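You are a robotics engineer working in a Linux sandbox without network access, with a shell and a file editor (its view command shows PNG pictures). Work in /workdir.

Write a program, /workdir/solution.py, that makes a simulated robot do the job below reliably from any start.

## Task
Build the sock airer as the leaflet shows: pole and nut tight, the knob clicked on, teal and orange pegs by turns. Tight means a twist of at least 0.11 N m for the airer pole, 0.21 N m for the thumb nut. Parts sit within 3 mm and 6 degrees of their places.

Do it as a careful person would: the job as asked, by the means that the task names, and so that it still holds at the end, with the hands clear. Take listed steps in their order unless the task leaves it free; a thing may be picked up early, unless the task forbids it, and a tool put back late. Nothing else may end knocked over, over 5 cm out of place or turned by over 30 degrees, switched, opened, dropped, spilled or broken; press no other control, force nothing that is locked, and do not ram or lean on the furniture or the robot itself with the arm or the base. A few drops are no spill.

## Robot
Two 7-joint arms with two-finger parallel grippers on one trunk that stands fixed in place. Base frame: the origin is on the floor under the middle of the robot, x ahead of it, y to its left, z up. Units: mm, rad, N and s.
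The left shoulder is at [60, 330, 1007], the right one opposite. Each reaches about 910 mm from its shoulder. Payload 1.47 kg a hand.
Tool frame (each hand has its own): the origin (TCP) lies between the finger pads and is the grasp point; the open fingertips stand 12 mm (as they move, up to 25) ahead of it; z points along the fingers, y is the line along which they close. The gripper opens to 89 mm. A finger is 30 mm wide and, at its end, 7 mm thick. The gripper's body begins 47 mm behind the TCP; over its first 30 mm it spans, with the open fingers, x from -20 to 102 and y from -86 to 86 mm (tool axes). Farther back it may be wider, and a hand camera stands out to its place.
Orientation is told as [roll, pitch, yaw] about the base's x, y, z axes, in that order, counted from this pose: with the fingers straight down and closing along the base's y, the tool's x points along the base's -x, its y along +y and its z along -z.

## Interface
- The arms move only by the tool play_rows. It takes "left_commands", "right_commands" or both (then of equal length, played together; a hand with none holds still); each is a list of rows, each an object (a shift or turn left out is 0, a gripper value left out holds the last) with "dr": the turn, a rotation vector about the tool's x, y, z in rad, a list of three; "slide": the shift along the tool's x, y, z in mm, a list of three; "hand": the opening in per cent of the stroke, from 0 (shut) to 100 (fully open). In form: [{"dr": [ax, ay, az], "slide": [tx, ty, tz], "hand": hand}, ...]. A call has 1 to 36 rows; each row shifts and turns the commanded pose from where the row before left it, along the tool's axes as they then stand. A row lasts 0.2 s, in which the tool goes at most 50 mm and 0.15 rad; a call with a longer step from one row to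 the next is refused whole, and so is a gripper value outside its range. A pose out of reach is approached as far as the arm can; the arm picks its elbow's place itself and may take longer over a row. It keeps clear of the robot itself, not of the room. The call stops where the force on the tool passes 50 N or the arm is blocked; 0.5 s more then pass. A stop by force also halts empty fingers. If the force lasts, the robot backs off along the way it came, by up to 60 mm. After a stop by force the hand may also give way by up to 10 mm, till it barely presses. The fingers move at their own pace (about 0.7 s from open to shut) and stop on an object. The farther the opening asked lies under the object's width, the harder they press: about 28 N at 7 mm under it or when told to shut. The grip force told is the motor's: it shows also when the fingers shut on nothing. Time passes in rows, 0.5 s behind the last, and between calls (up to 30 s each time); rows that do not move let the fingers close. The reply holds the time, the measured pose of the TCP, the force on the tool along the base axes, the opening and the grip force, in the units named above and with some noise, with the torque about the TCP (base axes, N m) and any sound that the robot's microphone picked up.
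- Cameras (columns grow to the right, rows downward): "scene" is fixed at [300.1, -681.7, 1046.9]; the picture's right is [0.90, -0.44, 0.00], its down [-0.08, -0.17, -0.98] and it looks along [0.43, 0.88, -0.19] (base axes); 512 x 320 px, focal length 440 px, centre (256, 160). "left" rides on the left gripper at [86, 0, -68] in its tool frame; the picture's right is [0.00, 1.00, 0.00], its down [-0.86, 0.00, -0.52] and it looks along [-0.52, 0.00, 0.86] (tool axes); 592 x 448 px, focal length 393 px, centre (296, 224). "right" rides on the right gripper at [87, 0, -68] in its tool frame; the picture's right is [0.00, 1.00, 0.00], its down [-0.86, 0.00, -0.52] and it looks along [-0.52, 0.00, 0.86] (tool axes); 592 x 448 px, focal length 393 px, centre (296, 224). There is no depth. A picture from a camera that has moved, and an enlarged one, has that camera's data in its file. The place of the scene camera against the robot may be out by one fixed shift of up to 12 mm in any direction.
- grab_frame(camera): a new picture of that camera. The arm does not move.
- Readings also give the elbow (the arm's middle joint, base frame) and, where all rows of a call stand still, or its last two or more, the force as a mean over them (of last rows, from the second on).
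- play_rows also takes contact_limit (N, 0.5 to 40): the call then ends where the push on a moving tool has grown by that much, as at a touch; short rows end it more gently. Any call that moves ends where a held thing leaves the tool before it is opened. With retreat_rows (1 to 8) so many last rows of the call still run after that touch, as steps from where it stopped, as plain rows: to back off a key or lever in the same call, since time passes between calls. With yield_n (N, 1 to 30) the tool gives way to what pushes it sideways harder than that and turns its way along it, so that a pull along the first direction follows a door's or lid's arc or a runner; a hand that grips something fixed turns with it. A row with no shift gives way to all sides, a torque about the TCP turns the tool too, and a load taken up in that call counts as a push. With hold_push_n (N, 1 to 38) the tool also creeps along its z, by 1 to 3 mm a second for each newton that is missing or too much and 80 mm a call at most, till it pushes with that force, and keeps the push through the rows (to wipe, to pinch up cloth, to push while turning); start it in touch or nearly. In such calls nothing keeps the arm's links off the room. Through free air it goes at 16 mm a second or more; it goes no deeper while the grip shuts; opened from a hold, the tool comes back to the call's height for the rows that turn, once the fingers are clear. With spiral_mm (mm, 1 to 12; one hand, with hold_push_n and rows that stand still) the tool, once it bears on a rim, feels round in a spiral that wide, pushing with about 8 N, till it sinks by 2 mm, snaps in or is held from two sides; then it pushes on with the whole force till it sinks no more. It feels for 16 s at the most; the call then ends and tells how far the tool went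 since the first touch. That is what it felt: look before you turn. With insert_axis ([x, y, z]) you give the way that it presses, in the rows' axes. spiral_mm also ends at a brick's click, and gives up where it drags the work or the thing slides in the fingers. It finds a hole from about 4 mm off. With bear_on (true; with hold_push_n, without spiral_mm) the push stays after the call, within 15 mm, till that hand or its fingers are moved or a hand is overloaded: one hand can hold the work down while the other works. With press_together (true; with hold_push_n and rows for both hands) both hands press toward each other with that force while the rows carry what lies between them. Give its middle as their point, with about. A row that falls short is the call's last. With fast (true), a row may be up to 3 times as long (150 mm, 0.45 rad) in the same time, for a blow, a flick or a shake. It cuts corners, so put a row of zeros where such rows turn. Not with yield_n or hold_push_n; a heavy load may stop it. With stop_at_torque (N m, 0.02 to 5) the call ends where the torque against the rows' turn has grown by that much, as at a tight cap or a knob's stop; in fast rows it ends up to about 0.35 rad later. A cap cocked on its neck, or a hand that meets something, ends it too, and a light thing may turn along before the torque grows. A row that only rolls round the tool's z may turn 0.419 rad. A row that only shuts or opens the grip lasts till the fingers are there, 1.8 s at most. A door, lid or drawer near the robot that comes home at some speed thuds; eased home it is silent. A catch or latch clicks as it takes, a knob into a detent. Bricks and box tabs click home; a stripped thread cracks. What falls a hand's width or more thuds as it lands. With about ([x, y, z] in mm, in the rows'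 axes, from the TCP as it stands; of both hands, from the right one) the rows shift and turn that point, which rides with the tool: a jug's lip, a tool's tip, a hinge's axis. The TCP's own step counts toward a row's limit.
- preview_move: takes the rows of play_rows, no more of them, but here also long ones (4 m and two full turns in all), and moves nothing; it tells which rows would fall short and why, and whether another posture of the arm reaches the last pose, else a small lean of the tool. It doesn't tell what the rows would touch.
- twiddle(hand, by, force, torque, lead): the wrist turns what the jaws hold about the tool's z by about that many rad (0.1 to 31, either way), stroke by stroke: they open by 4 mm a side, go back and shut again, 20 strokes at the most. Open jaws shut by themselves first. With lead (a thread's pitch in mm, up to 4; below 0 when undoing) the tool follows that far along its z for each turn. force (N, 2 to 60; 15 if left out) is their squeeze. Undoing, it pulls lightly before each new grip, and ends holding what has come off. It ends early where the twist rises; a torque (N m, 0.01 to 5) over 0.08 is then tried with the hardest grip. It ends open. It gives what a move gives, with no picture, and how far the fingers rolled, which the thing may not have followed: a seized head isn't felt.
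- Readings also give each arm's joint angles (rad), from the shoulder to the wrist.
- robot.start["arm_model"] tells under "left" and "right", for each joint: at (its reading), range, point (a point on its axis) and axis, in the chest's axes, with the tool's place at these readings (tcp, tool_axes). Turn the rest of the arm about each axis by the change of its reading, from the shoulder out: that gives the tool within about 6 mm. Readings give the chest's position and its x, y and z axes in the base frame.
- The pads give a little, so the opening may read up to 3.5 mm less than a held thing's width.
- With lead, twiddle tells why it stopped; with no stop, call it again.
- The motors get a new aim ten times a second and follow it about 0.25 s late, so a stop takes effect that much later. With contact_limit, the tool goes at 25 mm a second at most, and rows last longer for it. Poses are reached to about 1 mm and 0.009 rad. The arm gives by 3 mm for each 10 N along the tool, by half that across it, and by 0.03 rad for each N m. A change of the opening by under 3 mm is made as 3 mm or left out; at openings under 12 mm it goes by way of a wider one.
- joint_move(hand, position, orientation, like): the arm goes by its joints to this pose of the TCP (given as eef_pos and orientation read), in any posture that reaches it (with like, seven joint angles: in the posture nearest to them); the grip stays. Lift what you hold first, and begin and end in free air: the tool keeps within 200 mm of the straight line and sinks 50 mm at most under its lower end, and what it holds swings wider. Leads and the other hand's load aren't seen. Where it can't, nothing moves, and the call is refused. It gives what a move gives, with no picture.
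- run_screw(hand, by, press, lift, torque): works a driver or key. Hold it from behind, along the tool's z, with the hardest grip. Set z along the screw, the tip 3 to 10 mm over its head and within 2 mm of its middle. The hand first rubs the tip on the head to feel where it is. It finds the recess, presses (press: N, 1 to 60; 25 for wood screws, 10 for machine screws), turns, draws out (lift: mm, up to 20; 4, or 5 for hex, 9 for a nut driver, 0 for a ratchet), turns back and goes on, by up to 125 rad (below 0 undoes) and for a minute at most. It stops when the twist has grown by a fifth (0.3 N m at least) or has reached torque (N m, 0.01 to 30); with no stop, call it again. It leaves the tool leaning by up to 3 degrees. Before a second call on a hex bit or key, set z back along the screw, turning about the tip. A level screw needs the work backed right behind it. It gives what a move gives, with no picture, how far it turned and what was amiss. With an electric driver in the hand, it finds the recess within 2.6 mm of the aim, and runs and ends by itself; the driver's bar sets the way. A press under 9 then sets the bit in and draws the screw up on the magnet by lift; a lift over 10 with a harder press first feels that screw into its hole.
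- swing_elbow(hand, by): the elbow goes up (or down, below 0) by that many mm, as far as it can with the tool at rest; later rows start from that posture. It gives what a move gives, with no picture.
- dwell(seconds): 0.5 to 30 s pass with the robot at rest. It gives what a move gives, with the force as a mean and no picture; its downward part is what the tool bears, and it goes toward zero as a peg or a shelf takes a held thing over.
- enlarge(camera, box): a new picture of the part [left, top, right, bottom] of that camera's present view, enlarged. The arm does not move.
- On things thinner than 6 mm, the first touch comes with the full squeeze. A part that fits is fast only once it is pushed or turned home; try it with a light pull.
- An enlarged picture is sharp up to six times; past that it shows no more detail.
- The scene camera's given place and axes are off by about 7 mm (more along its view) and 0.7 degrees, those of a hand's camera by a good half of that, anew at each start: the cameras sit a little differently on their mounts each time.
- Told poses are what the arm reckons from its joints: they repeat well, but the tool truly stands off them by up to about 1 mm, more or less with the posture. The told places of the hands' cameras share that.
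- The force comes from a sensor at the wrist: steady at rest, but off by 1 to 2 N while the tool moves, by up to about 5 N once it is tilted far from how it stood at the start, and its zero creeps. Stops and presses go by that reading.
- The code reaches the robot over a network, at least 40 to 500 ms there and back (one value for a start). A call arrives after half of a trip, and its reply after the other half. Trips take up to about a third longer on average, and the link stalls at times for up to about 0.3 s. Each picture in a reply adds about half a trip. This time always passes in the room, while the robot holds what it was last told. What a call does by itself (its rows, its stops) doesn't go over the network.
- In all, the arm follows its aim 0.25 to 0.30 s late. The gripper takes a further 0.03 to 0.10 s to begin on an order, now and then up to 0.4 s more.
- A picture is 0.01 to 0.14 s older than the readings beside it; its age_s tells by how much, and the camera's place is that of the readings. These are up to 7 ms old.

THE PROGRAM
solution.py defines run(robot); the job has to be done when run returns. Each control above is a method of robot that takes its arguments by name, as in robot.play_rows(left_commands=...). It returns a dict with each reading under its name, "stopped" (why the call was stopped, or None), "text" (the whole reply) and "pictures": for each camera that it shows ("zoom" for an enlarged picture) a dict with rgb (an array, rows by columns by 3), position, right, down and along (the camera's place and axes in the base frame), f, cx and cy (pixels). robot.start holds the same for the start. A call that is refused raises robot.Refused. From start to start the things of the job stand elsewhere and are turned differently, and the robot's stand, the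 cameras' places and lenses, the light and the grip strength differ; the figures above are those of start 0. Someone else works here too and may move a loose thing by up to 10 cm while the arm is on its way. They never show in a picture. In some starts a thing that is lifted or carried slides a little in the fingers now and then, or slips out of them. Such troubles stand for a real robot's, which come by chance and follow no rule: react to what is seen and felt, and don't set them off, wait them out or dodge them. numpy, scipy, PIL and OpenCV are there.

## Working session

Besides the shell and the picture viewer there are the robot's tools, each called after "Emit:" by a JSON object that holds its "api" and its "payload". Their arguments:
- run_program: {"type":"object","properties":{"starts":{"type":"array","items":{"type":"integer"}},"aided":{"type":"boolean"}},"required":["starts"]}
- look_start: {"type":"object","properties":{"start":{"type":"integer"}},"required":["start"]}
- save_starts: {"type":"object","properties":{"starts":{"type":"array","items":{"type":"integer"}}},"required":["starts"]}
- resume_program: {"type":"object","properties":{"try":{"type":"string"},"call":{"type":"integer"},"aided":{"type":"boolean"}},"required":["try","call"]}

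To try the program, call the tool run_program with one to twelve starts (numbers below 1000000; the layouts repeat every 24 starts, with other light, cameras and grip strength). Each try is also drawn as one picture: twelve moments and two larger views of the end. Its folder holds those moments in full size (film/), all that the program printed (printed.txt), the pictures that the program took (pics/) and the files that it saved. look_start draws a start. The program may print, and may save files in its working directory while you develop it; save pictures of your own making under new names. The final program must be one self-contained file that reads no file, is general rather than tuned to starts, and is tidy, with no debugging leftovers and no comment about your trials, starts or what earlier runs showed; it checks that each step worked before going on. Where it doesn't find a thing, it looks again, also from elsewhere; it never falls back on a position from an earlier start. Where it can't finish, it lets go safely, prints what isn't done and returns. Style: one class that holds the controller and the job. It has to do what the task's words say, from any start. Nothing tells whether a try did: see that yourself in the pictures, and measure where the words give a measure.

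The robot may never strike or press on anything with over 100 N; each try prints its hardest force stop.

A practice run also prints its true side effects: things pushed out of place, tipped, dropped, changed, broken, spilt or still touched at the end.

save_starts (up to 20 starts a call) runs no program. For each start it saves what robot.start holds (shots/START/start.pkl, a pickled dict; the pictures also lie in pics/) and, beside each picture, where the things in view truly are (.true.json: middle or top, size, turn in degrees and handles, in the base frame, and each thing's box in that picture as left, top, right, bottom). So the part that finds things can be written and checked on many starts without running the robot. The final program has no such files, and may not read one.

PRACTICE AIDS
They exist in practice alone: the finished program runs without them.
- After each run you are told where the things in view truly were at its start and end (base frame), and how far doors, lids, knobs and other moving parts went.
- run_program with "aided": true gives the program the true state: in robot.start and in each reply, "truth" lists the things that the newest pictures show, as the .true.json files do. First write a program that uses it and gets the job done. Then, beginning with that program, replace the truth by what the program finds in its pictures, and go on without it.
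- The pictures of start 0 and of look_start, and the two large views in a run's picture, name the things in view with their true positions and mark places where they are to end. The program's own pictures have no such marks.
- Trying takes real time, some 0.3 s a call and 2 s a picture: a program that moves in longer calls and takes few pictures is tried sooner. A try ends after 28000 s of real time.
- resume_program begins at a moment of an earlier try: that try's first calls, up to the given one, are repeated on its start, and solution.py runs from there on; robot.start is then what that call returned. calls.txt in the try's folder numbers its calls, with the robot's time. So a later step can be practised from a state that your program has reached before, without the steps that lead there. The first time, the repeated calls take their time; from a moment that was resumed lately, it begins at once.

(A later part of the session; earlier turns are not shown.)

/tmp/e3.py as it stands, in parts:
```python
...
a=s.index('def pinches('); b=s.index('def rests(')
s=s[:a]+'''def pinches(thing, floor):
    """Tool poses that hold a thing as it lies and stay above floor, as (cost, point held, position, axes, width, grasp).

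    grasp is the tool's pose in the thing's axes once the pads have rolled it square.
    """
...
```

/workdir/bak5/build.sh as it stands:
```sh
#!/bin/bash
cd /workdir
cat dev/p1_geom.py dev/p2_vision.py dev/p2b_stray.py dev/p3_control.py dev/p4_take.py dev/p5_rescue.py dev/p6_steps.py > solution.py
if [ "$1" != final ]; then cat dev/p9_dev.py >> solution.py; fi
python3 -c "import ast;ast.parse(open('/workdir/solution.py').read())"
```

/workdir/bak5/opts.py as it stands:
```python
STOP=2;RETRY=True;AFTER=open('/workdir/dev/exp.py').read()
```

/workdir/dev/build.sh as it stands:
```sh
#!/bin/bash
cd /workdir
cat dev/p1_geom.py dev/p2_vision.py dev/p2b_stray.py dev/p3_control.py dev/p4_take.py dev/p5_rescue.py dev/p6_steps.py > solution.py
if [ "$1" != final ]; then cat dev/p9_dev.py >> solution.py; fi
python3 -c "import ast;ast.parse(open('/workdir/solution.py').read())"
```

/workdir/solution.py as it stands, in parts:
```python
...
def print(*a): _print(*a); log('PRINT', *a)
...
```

Emit:
{"api": "run_program", "payload": {"starts": [312,313,315,316,317,318,319,320,322,323,324,325]}}

```text
start 312: the program ran to its end; ended at 1363 s after 488 calls; force stops 0; side effects: none; picture: runs/052_start312/film.png
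truly, at the start (base frame, mm): airer foot middle [732.0, 185.0, 756.0], turned -97.0 degrees; bearing bush middle [795.0, -60.0, 753.0], turned -78.0 degrees; airer hub middle [614.0, -10.0, 752.0], turned -104.0 degrees; airer arm middle [555.0, 367.0, 762.0], turned -86.0 degrees; dolly peg middle [650.0, -127.0, 781.0], turned -106.0 degrees; airer arm middle [597.0, 370.0, 762.0], turned -86.0 degrees; dolly peg middle [639.0, -165.0, 781.0], turned -106.0 degrees; airer arm middle [639.0, 372.0, 762.0], turned -86.0 degrees; dolly peg middle [628.0, -204.0, 781.0], turned -106.0 degrees; airer arm middle [681.0, 375.0, 762.0], turned -86.0 degrees; dolly peg middle [689.0, -137.0, 781.0], turned -106.0 degrees; airer arm middle [723.0, 378.0, 762.0], turned -86.0 degrees; dolly peg middle [678.0, -176.0, 781.0], turned -106.0 degrees; airer arm middle [765.0, 381.0, 762.0], turned -86.0 degrees; dolly peg middle [667.0, -214.0, 781.0], turned -106.0 degrees; clamp disc middle [781.0, 4.0, 753.0], turned -78.0 degrees
truly, at the end (base frame, mm): airer foot middle [663.0, 179.0, 756.0], turned -98.0 degrees; bearing bush middle [662.0, 179.0, 868.0], turned -94.0 degrees; airer hub middle [663.0, 179.0, 885.0], turned -107.0 degrees; airer arm middle [731.0, 194.0, 895.0], turned 13.0 degrees; dolly peg middle [585.0, 263.0, 889.0], turned -76.0 degrees; airer arm middle [710.0, 127.0, 894.0], turned -48.0 degrees; dolly peg middle [697.0, 288.0, 890.0], turned -34.0 degrees; airer arm middle [641.0, 112.0, 894.0], turned -108.0 degrees; dolly peg middle [627.0, 69.0, 889.0], turned -61.0 degrees; airer arm middle [684.0, 246.0, 895.0], turned 73.0 degrees; dolly peg middle [740.0, 94.0, 889.0], turned -105.0 degrees; airer arm middle [615.0, 231.0, 894.0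], turned 133.0 degrees; dolly peg middle [775.0, 204.0, 890.0], turned -68.0 degrees; airer arm middle [594.0, 164.0, 894.0], turned -168.0 degrees; dolly peg middle [550.0, 155.0, 889.0], turned -46.0 degrees; clamp disc middle [662.0, 179.0, 914.0], turned -107.0 degrees
real 1497 cpu 76

start 313: the program ran to its end; ended at 1472 s after 471 calls; force stops 0; side effects: none; picture: runs/052_start313/film.png
truly, at the start (base frame, mm): airer foot middle [713.0, 174.0, 756.0], turned -121.0 degrees; bearing bush middle [803.0, -143.0, 753.0], turned -73.0 degrees; airer hub middle [650.0, -17.0, 752.0], turned -90.0 degrees; airer arm middle [543.0, 414.0, 762.0], turned -99.0 degrees; dolly peg middle [651.0, -112.0, 781.0], turned -92.0 degrees; airer arm middle [585.0, 407.0, 762.0], turned -99.0 degrees; dolly peg middle [650.0, -152.0, 781.0], turned -92.0 degrees; airer arm middle [626.0, 401.0, 762.0], turned -99.0 degrees; dolly peg middle [649.0, -192.0, 781.0], turned -92.0 degrees; airer arm middle [668.0, 394.0, 762.0], turned -99.0 degrees; dolly peg middle [691.0, -114.0, 781.0], turned -92.0 degrees; airer arm middle [709.0, 388.0, 762.0], turned -99.0 degrees; dolly peg middle [690.0, -154.0, 781.0], turned -92.0 degrees; airer arm middle [751.0, 381.0, 762.0], turned -99.0 degrees; dolly peg middle [689.0, -194.0, 781.0], turned -92.0 degrees; clamp disc middle [784.0, -81.0, 753.0], turned -73.0 degrees
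truly, at the end (base frame, mm): airer foot middle [662.0, 190.0, 756.0], turned -120.0 degrees; bearing bush middle [662.0, 189.0, 868.0], turned -95.0 degrees; airer hub middle [662.0, 190.0, 885.0], turned -43.0 degrees; airer arm middle [611.0, 238.0, 894.0], turned 137.0 degrees; dolly peg middle [772.0, 223.0, 890.0], turned -80.0 degrees; airer arm middle [713.0, 142.0, 894.0], turned -43.0 degrees; dolly peg middle [745.0, 111.0, 889.0], turned -44.0 degrees; airer arm middle [729.0, 210.0, 895.0], turned 16.0 degrees; dolly peg middle [636.0, 78.0, 889.0], turned -56.0 degrees; airer arm middle [677.0, 258.0, 896.0], turned 77.0 degrees; dolly peg middle [687.0, 302.0, 892.0], turned -76.0 degrees; airer arm middle [646.0, 121.0, 894.0], turned -103.0 degrees; dolly peg middle [578.0, 268.0, 890.0], turned -52.0 degrees; airer arm middle [594.0, 169.0, 894.0], turned -163.0 degrees; dolly peg middle [552.0, 156.0, 889.0], turned -43.0 degrees; clamp disc middle [662.0, 189.0, 914.0], turned -124.0 degrees
real 1578 cpu 69

start 315: the program ran to its end; ended at 1281 s after 476 calls; force stops 0; side effects: none; picture: runs/052_start315/film.png
truly, at the start (base frame, mm): airer foot middle [718.0, 206.0, 756.0], turned -59.0 degrees; bearing bush middle [825.0, -120.0, 753.0], turned -95.0 degrees; airer hub middle [677.0, 36.0, 752.0], turned -72.0 degrees; airer arm middle [577.0, 430.0, 762.0], turned -98.0 degrees; dolly peg middle [650.0, -104.0, 781.0], turned -56.0 degrees; airer arm middle [618.0, 424.0, 762.0], turned -98.0 degrees; dolly peg middle [673.0, -137.0, 781.0], turned -56.0 degrees; airer arm middle [660.0, 419.0, 762.0], turned -98.0 degrees; dolly peg middle [695.0, -171.0, 781.0], turned -56.0 degrees; airer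 arm middle [702.0, 413.0, 762.0], turned -98.0 degrees; dolly peg middle [684.0, -82.0, 781.0], turned -56.0 degrees; airer arm middle [743.0, 407.0, 762.0], turned -98.0 degrees; dolly peg middle [706.0, -115.0, 781.0], turned -56.0 degrees; airer arm middle [785.0, 402.0, 762.0], turned -98.0 degrees; dolly peg middle [728.0, -148.0, 781.0], turned -56.0 degrees; clamp disc middle [830.0, -55.0, 753.0], turned -95.0 degrees
truly, at the end (base frame, mm): airer foot middle [662.0, 189.0, 756.0], turned -61.0 degrees; airer hub middle [663.0, 190.0, 885.0], turned -44.0 degrees; airer arm middle [613.0, 239.0, 894.0], turned 135.0 degrees; dolly peg middle [582.0, 270.0, 888.0], turned -18.0 degrees; airer arm middle [731.0, 209.0, 894.0], turned 16.0 degrees; dolly peg middle [746.0, 109.0, 889.0], turned -45.0 degrees; airer arm middle [680.0, 258.0, 895.0], turned 76.0 degrees; dolly peg middle [636.0, 78.0, 889.0], turned -42.0 degrees; airer arm middle [646.0, 121.0, 894.0], turned -103.0 degrees; dolly peg middle [690.0, 300.0, 890.0], turned -60.0 degrees; airer arm middle [595.0, 170.0, 895.0], turned -164.0 degrees; dolly peg middle [774.0, 221.0, 889.0], turned -30.0 degrees; airer arm middle [714.0, 141.0, 894.0], turned -44.0 degrees; dolly peg middle [553.0, 158.0, 890.0], turned -44.0 degrees; clamp disc middle [662.0, 189.0, 914.0], turned -85.0 degrees; airer pole middle [662.0, 189.0, 851.0], turned -65.0 degrees
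real 1490 cpu 68

start 316: the program ran to its end; ended at 1326 s after 470 calls; force stops 0; side effects: none; picture: runs/052_start316/film.png
truly, at the start (base frame, mm): airer foot middle [714.0, 235.0, 756.0], turned -98.0 degrees; bearing bush middle [824.0, -127.0, 753.0], turned -96.0 degrees; airer hub middle [660.0, 46.0, 752.0], turned -112.0 degrees; airer arm middle [574.0, 493.0, 762.0], turned -95.0 degrees; dolly peg middle [644.0, -147.0, 781.0], turned -58.0 degrees; airer arm middle [616.0, 489.0, 762.0], turned -95.0 degrees; dolly peg middle [665.0, -181.0, 781.0], turned -58.0 degrees; airer arm middle [657.0, 485.0, 762.0], turned -95.0 degrees; dolly peg middle [686.0, -215.0, 781.0], turned -58.0 degrees; airer arm middle [699.0, 481.0, 762.0], turned -95.0 degrees; dolly peg middle [678.0, -126.0, 781.0], turned -58.0 degrees; airer arm middle [741.0, 478.0, 762.0], turned -95.0 degrees; dolly peg middle [699.0, -160.0, 781.0], turned -58.0 degrees; airer arm middle [783.0, 474.0, 762.0], turned -95.0 degrees; dolly peg middle [720.0, -194.0, 781.0], turned -58.0 degrees; clamp disc middle [831.0, -62.0, 753.0], turned -96.0 degrees
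truly, at the end (base frame, mm): airer foot middle [661.0, 189.0, 756.0], turned -103.0 degrees; bearing bush middle [661.0, 189.0, 868.0], turned -105.0 degrees; airer hub middle [661.0, 189.0, 885.0], turned -104.0 degrees; airer arm middle [611.0, 237.0, 894.0], turned 136.0 degrees; dolly peg middle [633.0, 77.0, 889.0], turned -49.0 degrees; airer arm middle [729.0, 208.0, 895.0], turned 16.0 degrees; dolly peg middle [551.0, 157.0, 889.0], turned -12.0 degrees; airer arm middle [678.0, 257.0, 894.0], turned 76.0 degrees; dolly peg middle [578.0, 268.0, 889.0], turned -10.0 degrees; airer arm middle [644.0, 120.0, 894.0], turned -104.0 degrees; dolly peg middle [744.0, 109.0, 889.0], turned -32.0 degrees; airer arm middle [594.0, 169.0, 894.0], turned -164.0 degrees; dolly peg middle [772.0, 221.0, 890.0], turned -4.0 degrees; airer arm middle [712.0, 140.0, 894.0], turned -44.0 degrees; dolly peg middle [689.0, 300.0, 890.0], turned -58.0 degrees; clamp disc middle [660.0, 189.0, 914.0], turned -102.0 degrees
real 1469 cpu 59

start 317: the program ran to its end; ended at 2884 s after 1035 calls; force stops 0; side effects: none; picture: runs/052_start317/film.png
truly, at the start (base frame, mm): airer foot middle [716.0, 162.0, 756.0], turned -60.0 degrees; bearing bush middle [778.0, -68.0, 753.0], turned -91.0 degrees; airer hub middle [688.0, 2.0, 752.0], turned -73.0 degrees; airer arm middle [582.0, 464.0, 762.0], turned -68.0 degrees; dolly peg middle [629.0, -99.0, 781.0], turned -66.0 degrees; airer arm middle [621.0, 479.0, 762.0], turned -68.0 degrees; dolly peg middle [645.0, -135.0, 781.0], turned -66.0 degrees; airer arm middle [660.0, 495.0, 762.0], turned -68.0 degrees; dolly peg middle [661.0, -172.0, 781.0], turned -66.0 degrees; airer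 arm middle [699.0, 510.0, 762.0], turned -68.0 degrees; dolly peg middle [665.0, -83.0, 781.0], turned -66.0 degrees; airer arm middle [738.0, 526.0, 762.0], turned -68.0 degrees; dolly peg middle [682.0, -119.0, 781.0], turned -66.0 degrees; airer arm middle [777.0, 541.0, 762.0], turned -68.0 degrees; dolly peg middle [698.0, -156.0, 781.0], turned -66.0 degrees; clamp disc middle [779.0, -3.0, 753.0], turned -91.0 degrees
truly, at the end (base frame, mm): airer foot middle [660.0, 199.0, 756.0], turned -58.0 degrees; bearing bush middle [661.0, 200.0, 868.0], turned -57.0 degrees; airer hub middle [661.0, 199.0, 885.0], turned -42.0 degrees; airer arm middle [676.0, 268.0, 894.0], turned 78.0 degrees; dolly peg middle [637.0, 86.0, 889.0], turned -26.0 degrees; airer arm middle [646.0, 130.0, 894.0], turned -102.0 degrees; dolly peg middle [747.0, 123.0, 889.0], turned -36.0 degrees; airer arm middle [714.0, 153.0, 894.0], turned -42.0 degrees; dolly peg middle [769.0, 236.0, 891.0], turned -16.0 degrees; airer arm middle [609.0, 246.0, 896.0], turned 138.0 degrees; dolly peg middle [553.0, 163.0, 889.0], turned -9.0 degrees; airer arm middle [594.0, 177.0, 894.0], turned -162.0 degrees; dolly peg middle [1028.0, -33.0, 747.0], turned -119.0 degrees; airer arm middle [728.0, 221.0, 895.0], turned 19.0 degrees; dolly peg middle [685.0, 311.0, 888.0], turned -18.0 degrees; clamp disc middle [661.0, 199.0, 914.0], turned -90.0 degrees
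Setback while trying to place the foot: the nut slipped out of the fingers.
Setback while trying to fit the arms: the arm slipped out of the fingers.
Setback while trying to fit the pegs: the teal peg slipped out of the fingers.
Setback while trying to fit the pegs: no loose teal peg is to be seen.
Setback while trying to fit the pegs: no loose teal peg is to be seen.
Setback while trying to fit the pegs: no loose teal peg is to be seen.
Setback while trying to fit the pegs: no loose teal peg is to be seen.
Setback while trying to fit the pegs: no loose teal peg is to be seen.
Setback while trying to fit the pegs: no loose teal peg is to be seen.
FAILED fit the pegs
real 2620 cpu 310

start 318: the program ran to its end; ended at 1388 s after 511 calls; force stops 0; side effects: none; picture: runs/052_start318/film.png
truly, at the start (base frame, mm): airer foot middle [731.0, 236.0, 756.0], turned -85.0 degrees; bearing bush middle [854.0, -93.0, 753.0], turned -80.0 degrees; airer hub middle [659.0, -7.0, 752.0], turned -122.0 degrees; airer arm middle [585.0, 486.0, 762.0], turned -78.0 degrees; dolly peg middle [666.0, -128.0, 781.0], turned -87.0 degrees; airer arm middle [626.0, 494.0, 762.0], turned -78.0 degrees; dolly peg middle [667.0, -168.0, 781.0], turned -87.0 degrees; airer arm middle [668.0, 503.0, 762.0], turned -78.0 degrees; dolly peg middle [669.0, -208.0, 781.0], turned -87.0 degrees; airer arm middle [709.0, 511.0, 762.0], turned -78.0 degrees; dolly peg middle [706.0, -126.0, 781.0], turned -87.0 degrees; airer arm middle [750.0, 519.0, 762.0], turned -78.0 degrees; dolly peg middle [707.0, -166.0, 781.0], turned -87.0 degrees; airer arm middle [791.0, 528.0, 762.0], turned -78.0 degrees; dolly peg middle [709.0, -206.0, 781.0], turned -87.0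 degrees; clamp disc middle [843.0, -29.0, 753.0], turned -80.0 degrees
truly, at the end (base frame, mm): airer foot middle [660.0, 191.0, 756.0], turned -86.0 degrees; airer hub middle [660.0, 190.0, 885.0], turned -103.0 degrees; airer arm middle [644.0, 121.0, 894.0], turned -103.0 degrees; dolly peg middle [577.0, 269.0, 888.0], turned -48.0 degrees; airer arm middle [676.0, 259.0, 895.0], turned 76.0 degrees; dolly peg middle [686.0, 302.0, 891.0], turned -24.0 degrees; airer arm middle [711.0, 142.0, 894.0], turned -43.0 degrees; dolly peg middle [634.0, 78.0, 889.0], turned -51.0 degrees; airer arm middle [609.0, 239.0, 894.0], turned 136.0 degrees; dolly peg middle [744.0, 112.0, 889.0], turned -104.0 degrees; airer arm middle [593.0, 170.0, 894.0], turned -164.0 degrees; dolly peg middle [770.0, 224.0, 890.0], turned -59.0 degrees; airer arm middle [727.0, 210.0, 895.0], turned 17.0 degrees; dolly peg middle [550.0, 158.0, 889.0], turned -44.0 degrees; clamp disc middle [660.0, 190.0, 914.0], turned -88.0 degrees; airer pole middle [660.0, 191.0, 851.0], turned -50.0 degrees
Setback while trying to place the foot: the fingers missed the foot.
real 1558 cpu 92

start 319: the program ran to its end; ended at 1296 s after 485 calls; force stops 0; side effects: none; picture: runs/052_start319/film.png
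truly, at the start (base frame, mm): airer foot middle [732.0, 170.0, 756.0], turned -96.0 degrees; bearing bush middle [791.0, -39.0, 753.0], turned -86.0 degrees; airer hub middle [666.0, 16.0, 752.0], turned -127.0 degrees; airer arm middle [585.0, 434.0, 762.0], turned -79.0 degrees; dolly peg middle [639.0, -110.0, 781.0], turned -72.0 degrees; airer arm middle [626.0, 443.0, 762.0], turned -79.0 degrees; dolly peg middle [651.0, -149.0, 781.0], turned -72.0 degrees; airer arm middle [667.0, 451.0, 762.0], turned -79.0 degrees; dolly peg middle [663.0, -187.0, 781.0], turned -72.0 degrees; airer arm middle [708.0, 459.0, 762.0], turned -79.0 degrees; dolly peg middle [677.0, -98.0, 781.0], turned -72.0 degrees; airer arm middle [750.0, 467.0, 762.0], turned -79.0 degrees; dolly peg middle [689.0, -136.0, 781.0], turned -72.0 degrees; airer arm middle [791.0, 475.0, 762.0], turned -79.0 degrees; dolly peg middle [701.0, -174.0, 781.0], turned -72.0 degrees; clamp disc middle [786.0, 25.0, 753.0], turned -86.0 degrees
truly, at the end (base frame, mm): airer foot middle [660.0, 190.0, 756.0], turned -96.0 degrees; airer hub middle [661.0, 190.0, 885.0], turned -102.0 degrees; airer arm middle [674.0, 259.0, 895.0], turned 78.0 degrees; dolly peg middle [575.0, 266.0, 889.0], turned -58.0 degrees; airer arm middle [646.0, 121.0, 894.0], turned -101.0 degrees; dolly peg middle [747.0, 114.0, 889.0], turned -41.0 degrees; airer arm middle [714.0, 143.0, 894.0], turned -41.0 degrees; dolly peg middle [638.0, 77.0, 889.0], turned -46.0 degrees; airer arm middle [608.0, 236.0, 894.0], turned 138.0 degrees; dolly peg middle [684.0, 303.0, 890.0], turned -57.0 degrees; airer arm middle [594.0, 168.0, 894.0], turned -162.0 degrees; dolly peg middle [769.0, 226.0, 890.0], turned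 -27.0 degrees; airer arm middle [727.0, 212.0, 895.0], turned 19.0 degrees; dolly peg middle [552.0, 153.0, 889.0], turned -41.0 degrees; clamp disc middle [660.0, 190.0, 914.0], turned -98.0 degrees; airer pole middle [660.0, 190.0, 851.0], turned -63.0 degrees
real 1401 cpu 67

start 320: the program ran to its end; ended at 1391 s after 488 calls; force stops 0; side effects: none; picture: runs/052_start320/film.png
truly, at the start (base frame, mm): airer foot middle [734.0, 227.0, 756.0], turned -85.0 degrees; bearing bush middle [851.0, -39.0, 753.0], turned -89.0 degrees; airer hub middle [697.0, -14.0, 752.0], turned -62.0 degrees; airer arm middle [561.0, 484.0, 762.0], turned -68.0 degrees; dolly peg middle [677.0, -145.0, 781.0], turned -70.0 degrees; airer arm middle [600.0, 500.0, 762.0], turned -68.0 degrees; dolly peg middle [691.0, -183.0, 781.0], turned -70.0 degrees; airer arm middle [639.0, 515.0, 762.0], turned -68.0 degrees; dolly peg middle [704.0, -221.0, 781.0], turned -70.0 degrees; airer arm middle [678.0, 531.0, 762.0], turned -68.0 degrees; dolly peg middle [715.0, -132.0, 781.0], turned -70.0 degrees; airer arm middle [717.0, 547.0, 762.0], turned -68.0 degrees; dolly peg middle [728.0, -170.0, 781.0], turned -70.0 degrees; airer arm middle [756.0, 562.0, 762.0], turned -68.0 degrees; dolly peg middle [742.0, -207.0, 781.0], turned -70.0 degrees; clamp disc middle [850.0, 26.0, 753.0], turned -89.0 degrees
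truly, at the end (base frame, mm): airer foot middle [661.0, 191.0, 756.0], turned -89.0 degrees; airer hub middle [661.0, 191.0, 885.0], turned -41.0 degrees; airer arm middle [715.0, 145.0, 894.0], turned -41.0 degrees; dolly peg middle [769.0, 230.0, 890.0], turned -101.0 degrees; airer arm middle [608.0, 237.0, 894.0], turned 139.0 degrees; dolly peg middle [749.0, 116.0, 889.0], turned -40.0 degrees; airer arm middle [648.0, 122.0, 894.0], turned -100.0 degrees; dolly peg middle [640.0, 77.0, 889.0], turned 7.0 degrees; airer arm middle [674.0, 260.0, 895.0], turned 80.0 degrees; dolly peg middle [681.0, 304.0, 890.0], turned -12.0 degrees; airer arm middle [595.0, 168.0, 894.0], turned -161.0 degrees; dolly peg middle [574.0, 265.0, 889.0], turned -17.0 degrees; airer arm middle [727.0, 215.0, 895.0], turned 20.0 degrees; dolly peg middle [552.0, 153.0, 889.0], turned -70.0 degrees; clamp disc middle [661.0, 191.0, 914.0], turned -92.0 degrees; airer pole middle [661.0, 191.0, 851.0], turned -63.0 degrees
real 1473 cpu 59

start 322: the program ran to its end; ended at 1389 s after 494 calls; force stops 0; side effects: none; picture: runs/052_start322/film.png
truly, at the start (base frame, mm): airer foot middle [711.0, 163.0, 756.0], turned -63.0 degrees; bearing bush middle [796.0, -61.0, 753.0], turned -81.0 degrees; airer hub middle [678.0, -20.0, 752.0], turned -84.0 degrees; airer arm middle [583.0, 402.0, 762.0], turned -58.0 degrees; dolly peg middle [654.0, -116.0, 781.0], turned -90.0 degrees; airer arm middle [619.0, 424.0, 762.0], turned -58.0 degrees; dolly peg middle [653.0, -156.0, 781.0], turned -90.0 degrees; airer arm middle [654.0, 446.0, 762.0], turned -58.0 degrees; dolly peg middle [653.0, -196.0, 781.0], turned -90.0 degrees; airer arm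 middle [690.0, 468.0, 762.0], turned -58.0 degrees; dolly peg middle [694.0, -116.0, 781.0], turned -90.0 degrees; airer arm middle [726.0, 490.0, 762.0], turned -58.0 degrees; dolly peg middle [693.0, -156.0, 781.0], turned -90.0 degrees; airer arm middle [762.0, 512.0, 762.0], turned -58.0 degrees; dolly peg middle [693.0, -196.0, 781.0], turned -90.0 degrees; clamp disc middle [786.0, 4.0, 753.0], turned -81.0 degrees
truly, at the end (base frame, mm): airer foot middle [660.0, 190.0, 756.0], turned -61.0 degrees; airer hub middle [661.0, 190.0, 885.0], turned -42.0 degrees; airer arm middle [713.0, 142.0, 894.0], turned -42.0 degrees; dolly peg middle [638.0, 77.0, 889.0], turned -118.0 degrees; airer arm middle [609.0, 237.0, 894.0], turned 138.0 degrees; dolly peg middle [746.0, 112.0, 889.0], turned -103.0 degrees; airer arm middle [646.0, 120.0, 894.0], turned -102.0 degrees; dolly peg middle [770.0, 225.0, 890.0], turned -82.0 degrees; airer arm middle [675.0, 258.0, 895.0], turned 78.0 degrees; dolly peg middle [551.0, 154.0, 889.0], turned -101.0 degrees; airer arm middle [594.0, 168.0, 894.0], turned -162.0 degrees; dolly peg middle [576.0, 266.0, 889.0], turned -52.0 degrees; airer arm middle [727.0, 211.0, 895.0], turned 18.0 degrees; dolly peg middle [685.0, 301.0, 890.0], turned -36.0 degrees; clamp disc middle [660.0, 190.0, 914.0], turned -92.0 degrees; thumb nut middle [660.0, 190.0, 926.0], turned -93.0 degrees
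Setback while trying to click on the knob: the fingers missed the knob.
real 1523 cpu 61

start 323: the program ran to its end; ended at 1344 s after 490 calls; force stops 0; side effects: none; picture: runs/052_start323/film.png
truly, at the start (base frame, mm): airer foot middle [753.0, 167.0, 756.0], turned -56.0 degrees; bearing bush middle [819.0, -58.0, 753.0], turned -100.0 degrees; airer hub middle [631.0, -17.0, 752.0], turned -63.0 degrees; airer arm middle [532.0, 341.0, 762.0], turned -83.0 degrees; dolly peg middle [688.0, -101.0, 781.0], turned -119.0 degrees; airer arm middle [574.0, 346.0, 762.0], turned -83.0 degrees; dolly peg middle [669.0, -136.0, 781.0], turned -119.0 degrees; airer arm middle [616.0, 352.0, 762.0], turned -83.0 degrees; dolly peg middle [650.0, -171.0, 781.0], turned -119.0 degrees; airer arm middle [657.0, 357.0, 762.0], turned -83.0 degrees; dolly peg middle [723.0, -120.0, 781.0], turned -119.0 degrees; airer arm middle [699.0, 362.0, 762.0], turned -83.0 degrees; dolly peg middle [704.0, -155.0, 781.0], turned -119.0 degrees; airer arm middle [741.0, 368.0, 762.0], turned -83.0 degrees; dolly peg middle [685.0, -190.0, 781.0], turned -119.0 degrees; clamp disc middle [831.0, 6.0, 753.0], turned -100.0 degrees
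truly, at the end (base frame, mm): airer foot middle [662.0, 169.0, 756.0], turned -58.0 degrees; airer hub middle [661.0, 169.0, 885.0], turned -44.0 degrees; airer arm middle [728.0, 189.0, 894.0], turned 17.0 degrees; dolly peg middle [771.0, 202.0, 889.0], turned -94.0 degrees; airer arm middle [610.0, 217.0, 894.0], turned 136.0 degrees; dolly peg middle [744.0, 90.0, 889.0], turned -127.0 degrees; airer arm middle [677.0, 237.0, 894.0], turned 76.0 degrees; dolly peg middle [634.0, 57.0, 889.0], turned -117.0 degrees; airer arm middle [644.0, 100.0, 894.0], turned -104.0 degrees; dolly peg middle [688.0, 280.0, 890.0], turned -80.0 degrees; airer arm middle [712.0, 120.0, 894.0], turned -43.0 degrees; dolly peg middle [578.0, 248.0, 889.0], turned -116.0 degrees; airer arm middle [593.0, 149.0, 894.0], turned -164.0 degrees; dolly peg middle [550.0, 137.0, 889.0], turned -71.0 degrees; clamp disc middle [661.0, 169.0, 914.0], turned -103.0 degrees; airer pole middle [662.0, 169.0, 851.0], turned -76.0 degrees
real 1442 cpu 64

start 324: the program ran to its end; ended at 1274 s after 477 calls; force stops 0; side effects: none; picture: runs/052_start324/film.png
truly, at the start (base frame, mm): airer foot middle [718.0, 215.0, 756.0], turned -124.0 degrees; bearing bush middle [819.0, -117.0, 753.0], turned -111.0 degrees; airer hub middle [659.0, 29.0, 752.0], turned -63.0 degrees; airer arm middle [538.0, 482.0, 762.0], turned -85.0 degrees; dolly peg middle [663.0, -144.0, 781.0], turned -98.0 degrees; airer arm middle [580.0, 486.0, 762.0], turned -85.0 degrees; dolly peg middle [657.0, -183.0, 781.0], turned -98.0 degrees; airer arm middle [622.0, 490.0, 762.0], turned -85.0 degrees; dolly peg middle [651.0, -223.0, 781.0], turned -98.0 degrees; airer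 arm middle [664.0, 493.0, 762.0], turned -85.0 degrees; dolly peg middle [702.0, -149.0, 781.0], turned -98.0 degrees; airer arm middle [705.0, 497.0, 762.0], turned -85.0 degrees; dolly peg middle [697.0, -189.0, 781.0], turned -98.0 degrees; airer arm middle [747.0, 501.0, 762.0], turned -85.0 degrees; dolly peg middle [691.0, -228.0, 781.0], turned -98.0 degrees; clamp disc middle [842.0, -57.0, 753.0], turned -111.0 degrees
truly, at the end (base frame, mm): airer foot middle [660.0, 189.0, 756.0], turned -127.0 degrees; airer hub middle [660.0, 189.0, 885.0], turned -41.0 degrees; airer arm middle [727.0, 212.0, 895.0], turned 19.0 degrees; dolly peg middle [639.0, 75.0, 889.0], turned -100.0 degrees; airer arm middle [713.0, 142.0, 894.0], turned -41.0 degrees; dolly peg middle [683.0, 302.0, 890.0], turned -68.0 degrees; airer arm middle [647.0, 119.0, 894.0], turned -101.0 degrees; dolly peg middle [574.0, 263.0, 890.0], turned -54.0 degrees; airer arm middle [674.0, 258.0, 895.0], turned 79.0 degrees; dolly peg middle [747.0, 114.0, 889.0], turned -97.0 degrees; airer arm middle [607.0, 235.0, 895.0], turned 139.0 degrees; dolly peg middle [769.0, 227.0, 890.0], turned -67.0 degrees; airer arm middle [594.0, 166.0, 894.0], turned -161.0 degrees; dolly peg middle [551.0, 152.0, 889.0], turned -71.0 degrees; clamp disc middle [660.0, 189.0, 914.0], turned -117.0 degrees; thumb nut middle [660.0, 189.0, 926.0], turned -108.0 degrees
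real 1369 cpu 69

start 325: the program ran to its end; ended at 1674 s after 592 calls; force stops 0; side effects: none; picture: runs/052_start325/film.png
truly, at the start (base frame, mm): airer foot middle [702.0, 182.0, 756.0], turned -123.0 degrees; bearing bush middle [829.0, -117.0, 753.0], turned -114.0 degrees; airer hub middle [622.0, 20.0, 752.0], turned -98.0 degrees; airer arm middle [577.0, 402.0, 762.0], turned -70.0 degrees; dolly peg middle [631.0, -133.0, 781.0], turned -94.0 degrees; airer arm middle [616.0, 416.0, 762.0], turned -70.0 degrees; dolly peg middle [628.0, -173.0, 781.0], turned -94.0 degrees; airer arm middle [656.0, 431.0, 762.0], turned -70.0 degrees; dolly peg middle [626.0, -213.0, 781.0], turned -94.0 degrees; airer arm middle [695.0, 445.0, 762.0], turned -70.0 degrees; dolly peg middle [671.0, -136.0, 781.0], turned -94.0 degrees; airer arm middle [735.0, 459.0, 762.0], turned -70.0 degrees; dolly peg middle [668.0, -176.0, 781.0], turned -94.0 degrees; airer arm middle [774.0, 474.0, 762.0], turned -70.0 degrees; dolly peg middle [666.0, -216.0, 781.0], turned -94.0 degrees; clamp disc middle [855.0, -58.0, 753.0], turned -114.0 degrees
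truly, at the end (base frame, mm): airer foot middle [660.0, 190.0, 756.0], turned -120.0 degrees; bearing bush middle [660.0, 190.0, 868.0], turned -97.0 degrees; airer hub middle [660.0, 190.0, 885.0], turned -103.0 degrees; airer arm middle [712.0, 141.0, 894.0], turned -43.0 degrees; dolly peg middle [577.0, 268.0, 890.0], turned -53.0 degrees; airer arm middle [609.0, 238.0, 895.0], turned 136.0 degrees; dolly peg middle [686.0, 301.0, 892.0], turned -28.0 degrees; airer arm middle [644.0, 121.0, 894.0], turned -103.0 degrees; dolly peg middle [634.0, 78.0, 889.0], turned -48.0 degrees; airer arm middle [676.0, 258.0, 896.0], turned 77.0 degrees; dolly peg middle [744.0, 111.0, 889.0], turned -109.0 degrees; airer arm middle [593.0, 169.0, 894.0], turned -163.0 degrees; dolly peg middle [770.0, 223.0, 892.0], turned -63.0 degrees; airer arm middle [728.0, 210.0, 896.0], turned 17.0 degrees; dolly peg middle [551.0, 156.0, 889.0], turned 47.0 degrees; clamp disc middle [660.0, 189.0, 914.0], turned -120.0 degrees
Setback while trying to fit the pegs: the orange peg slipped out of the fingers.
real 1717 cpu 95
```

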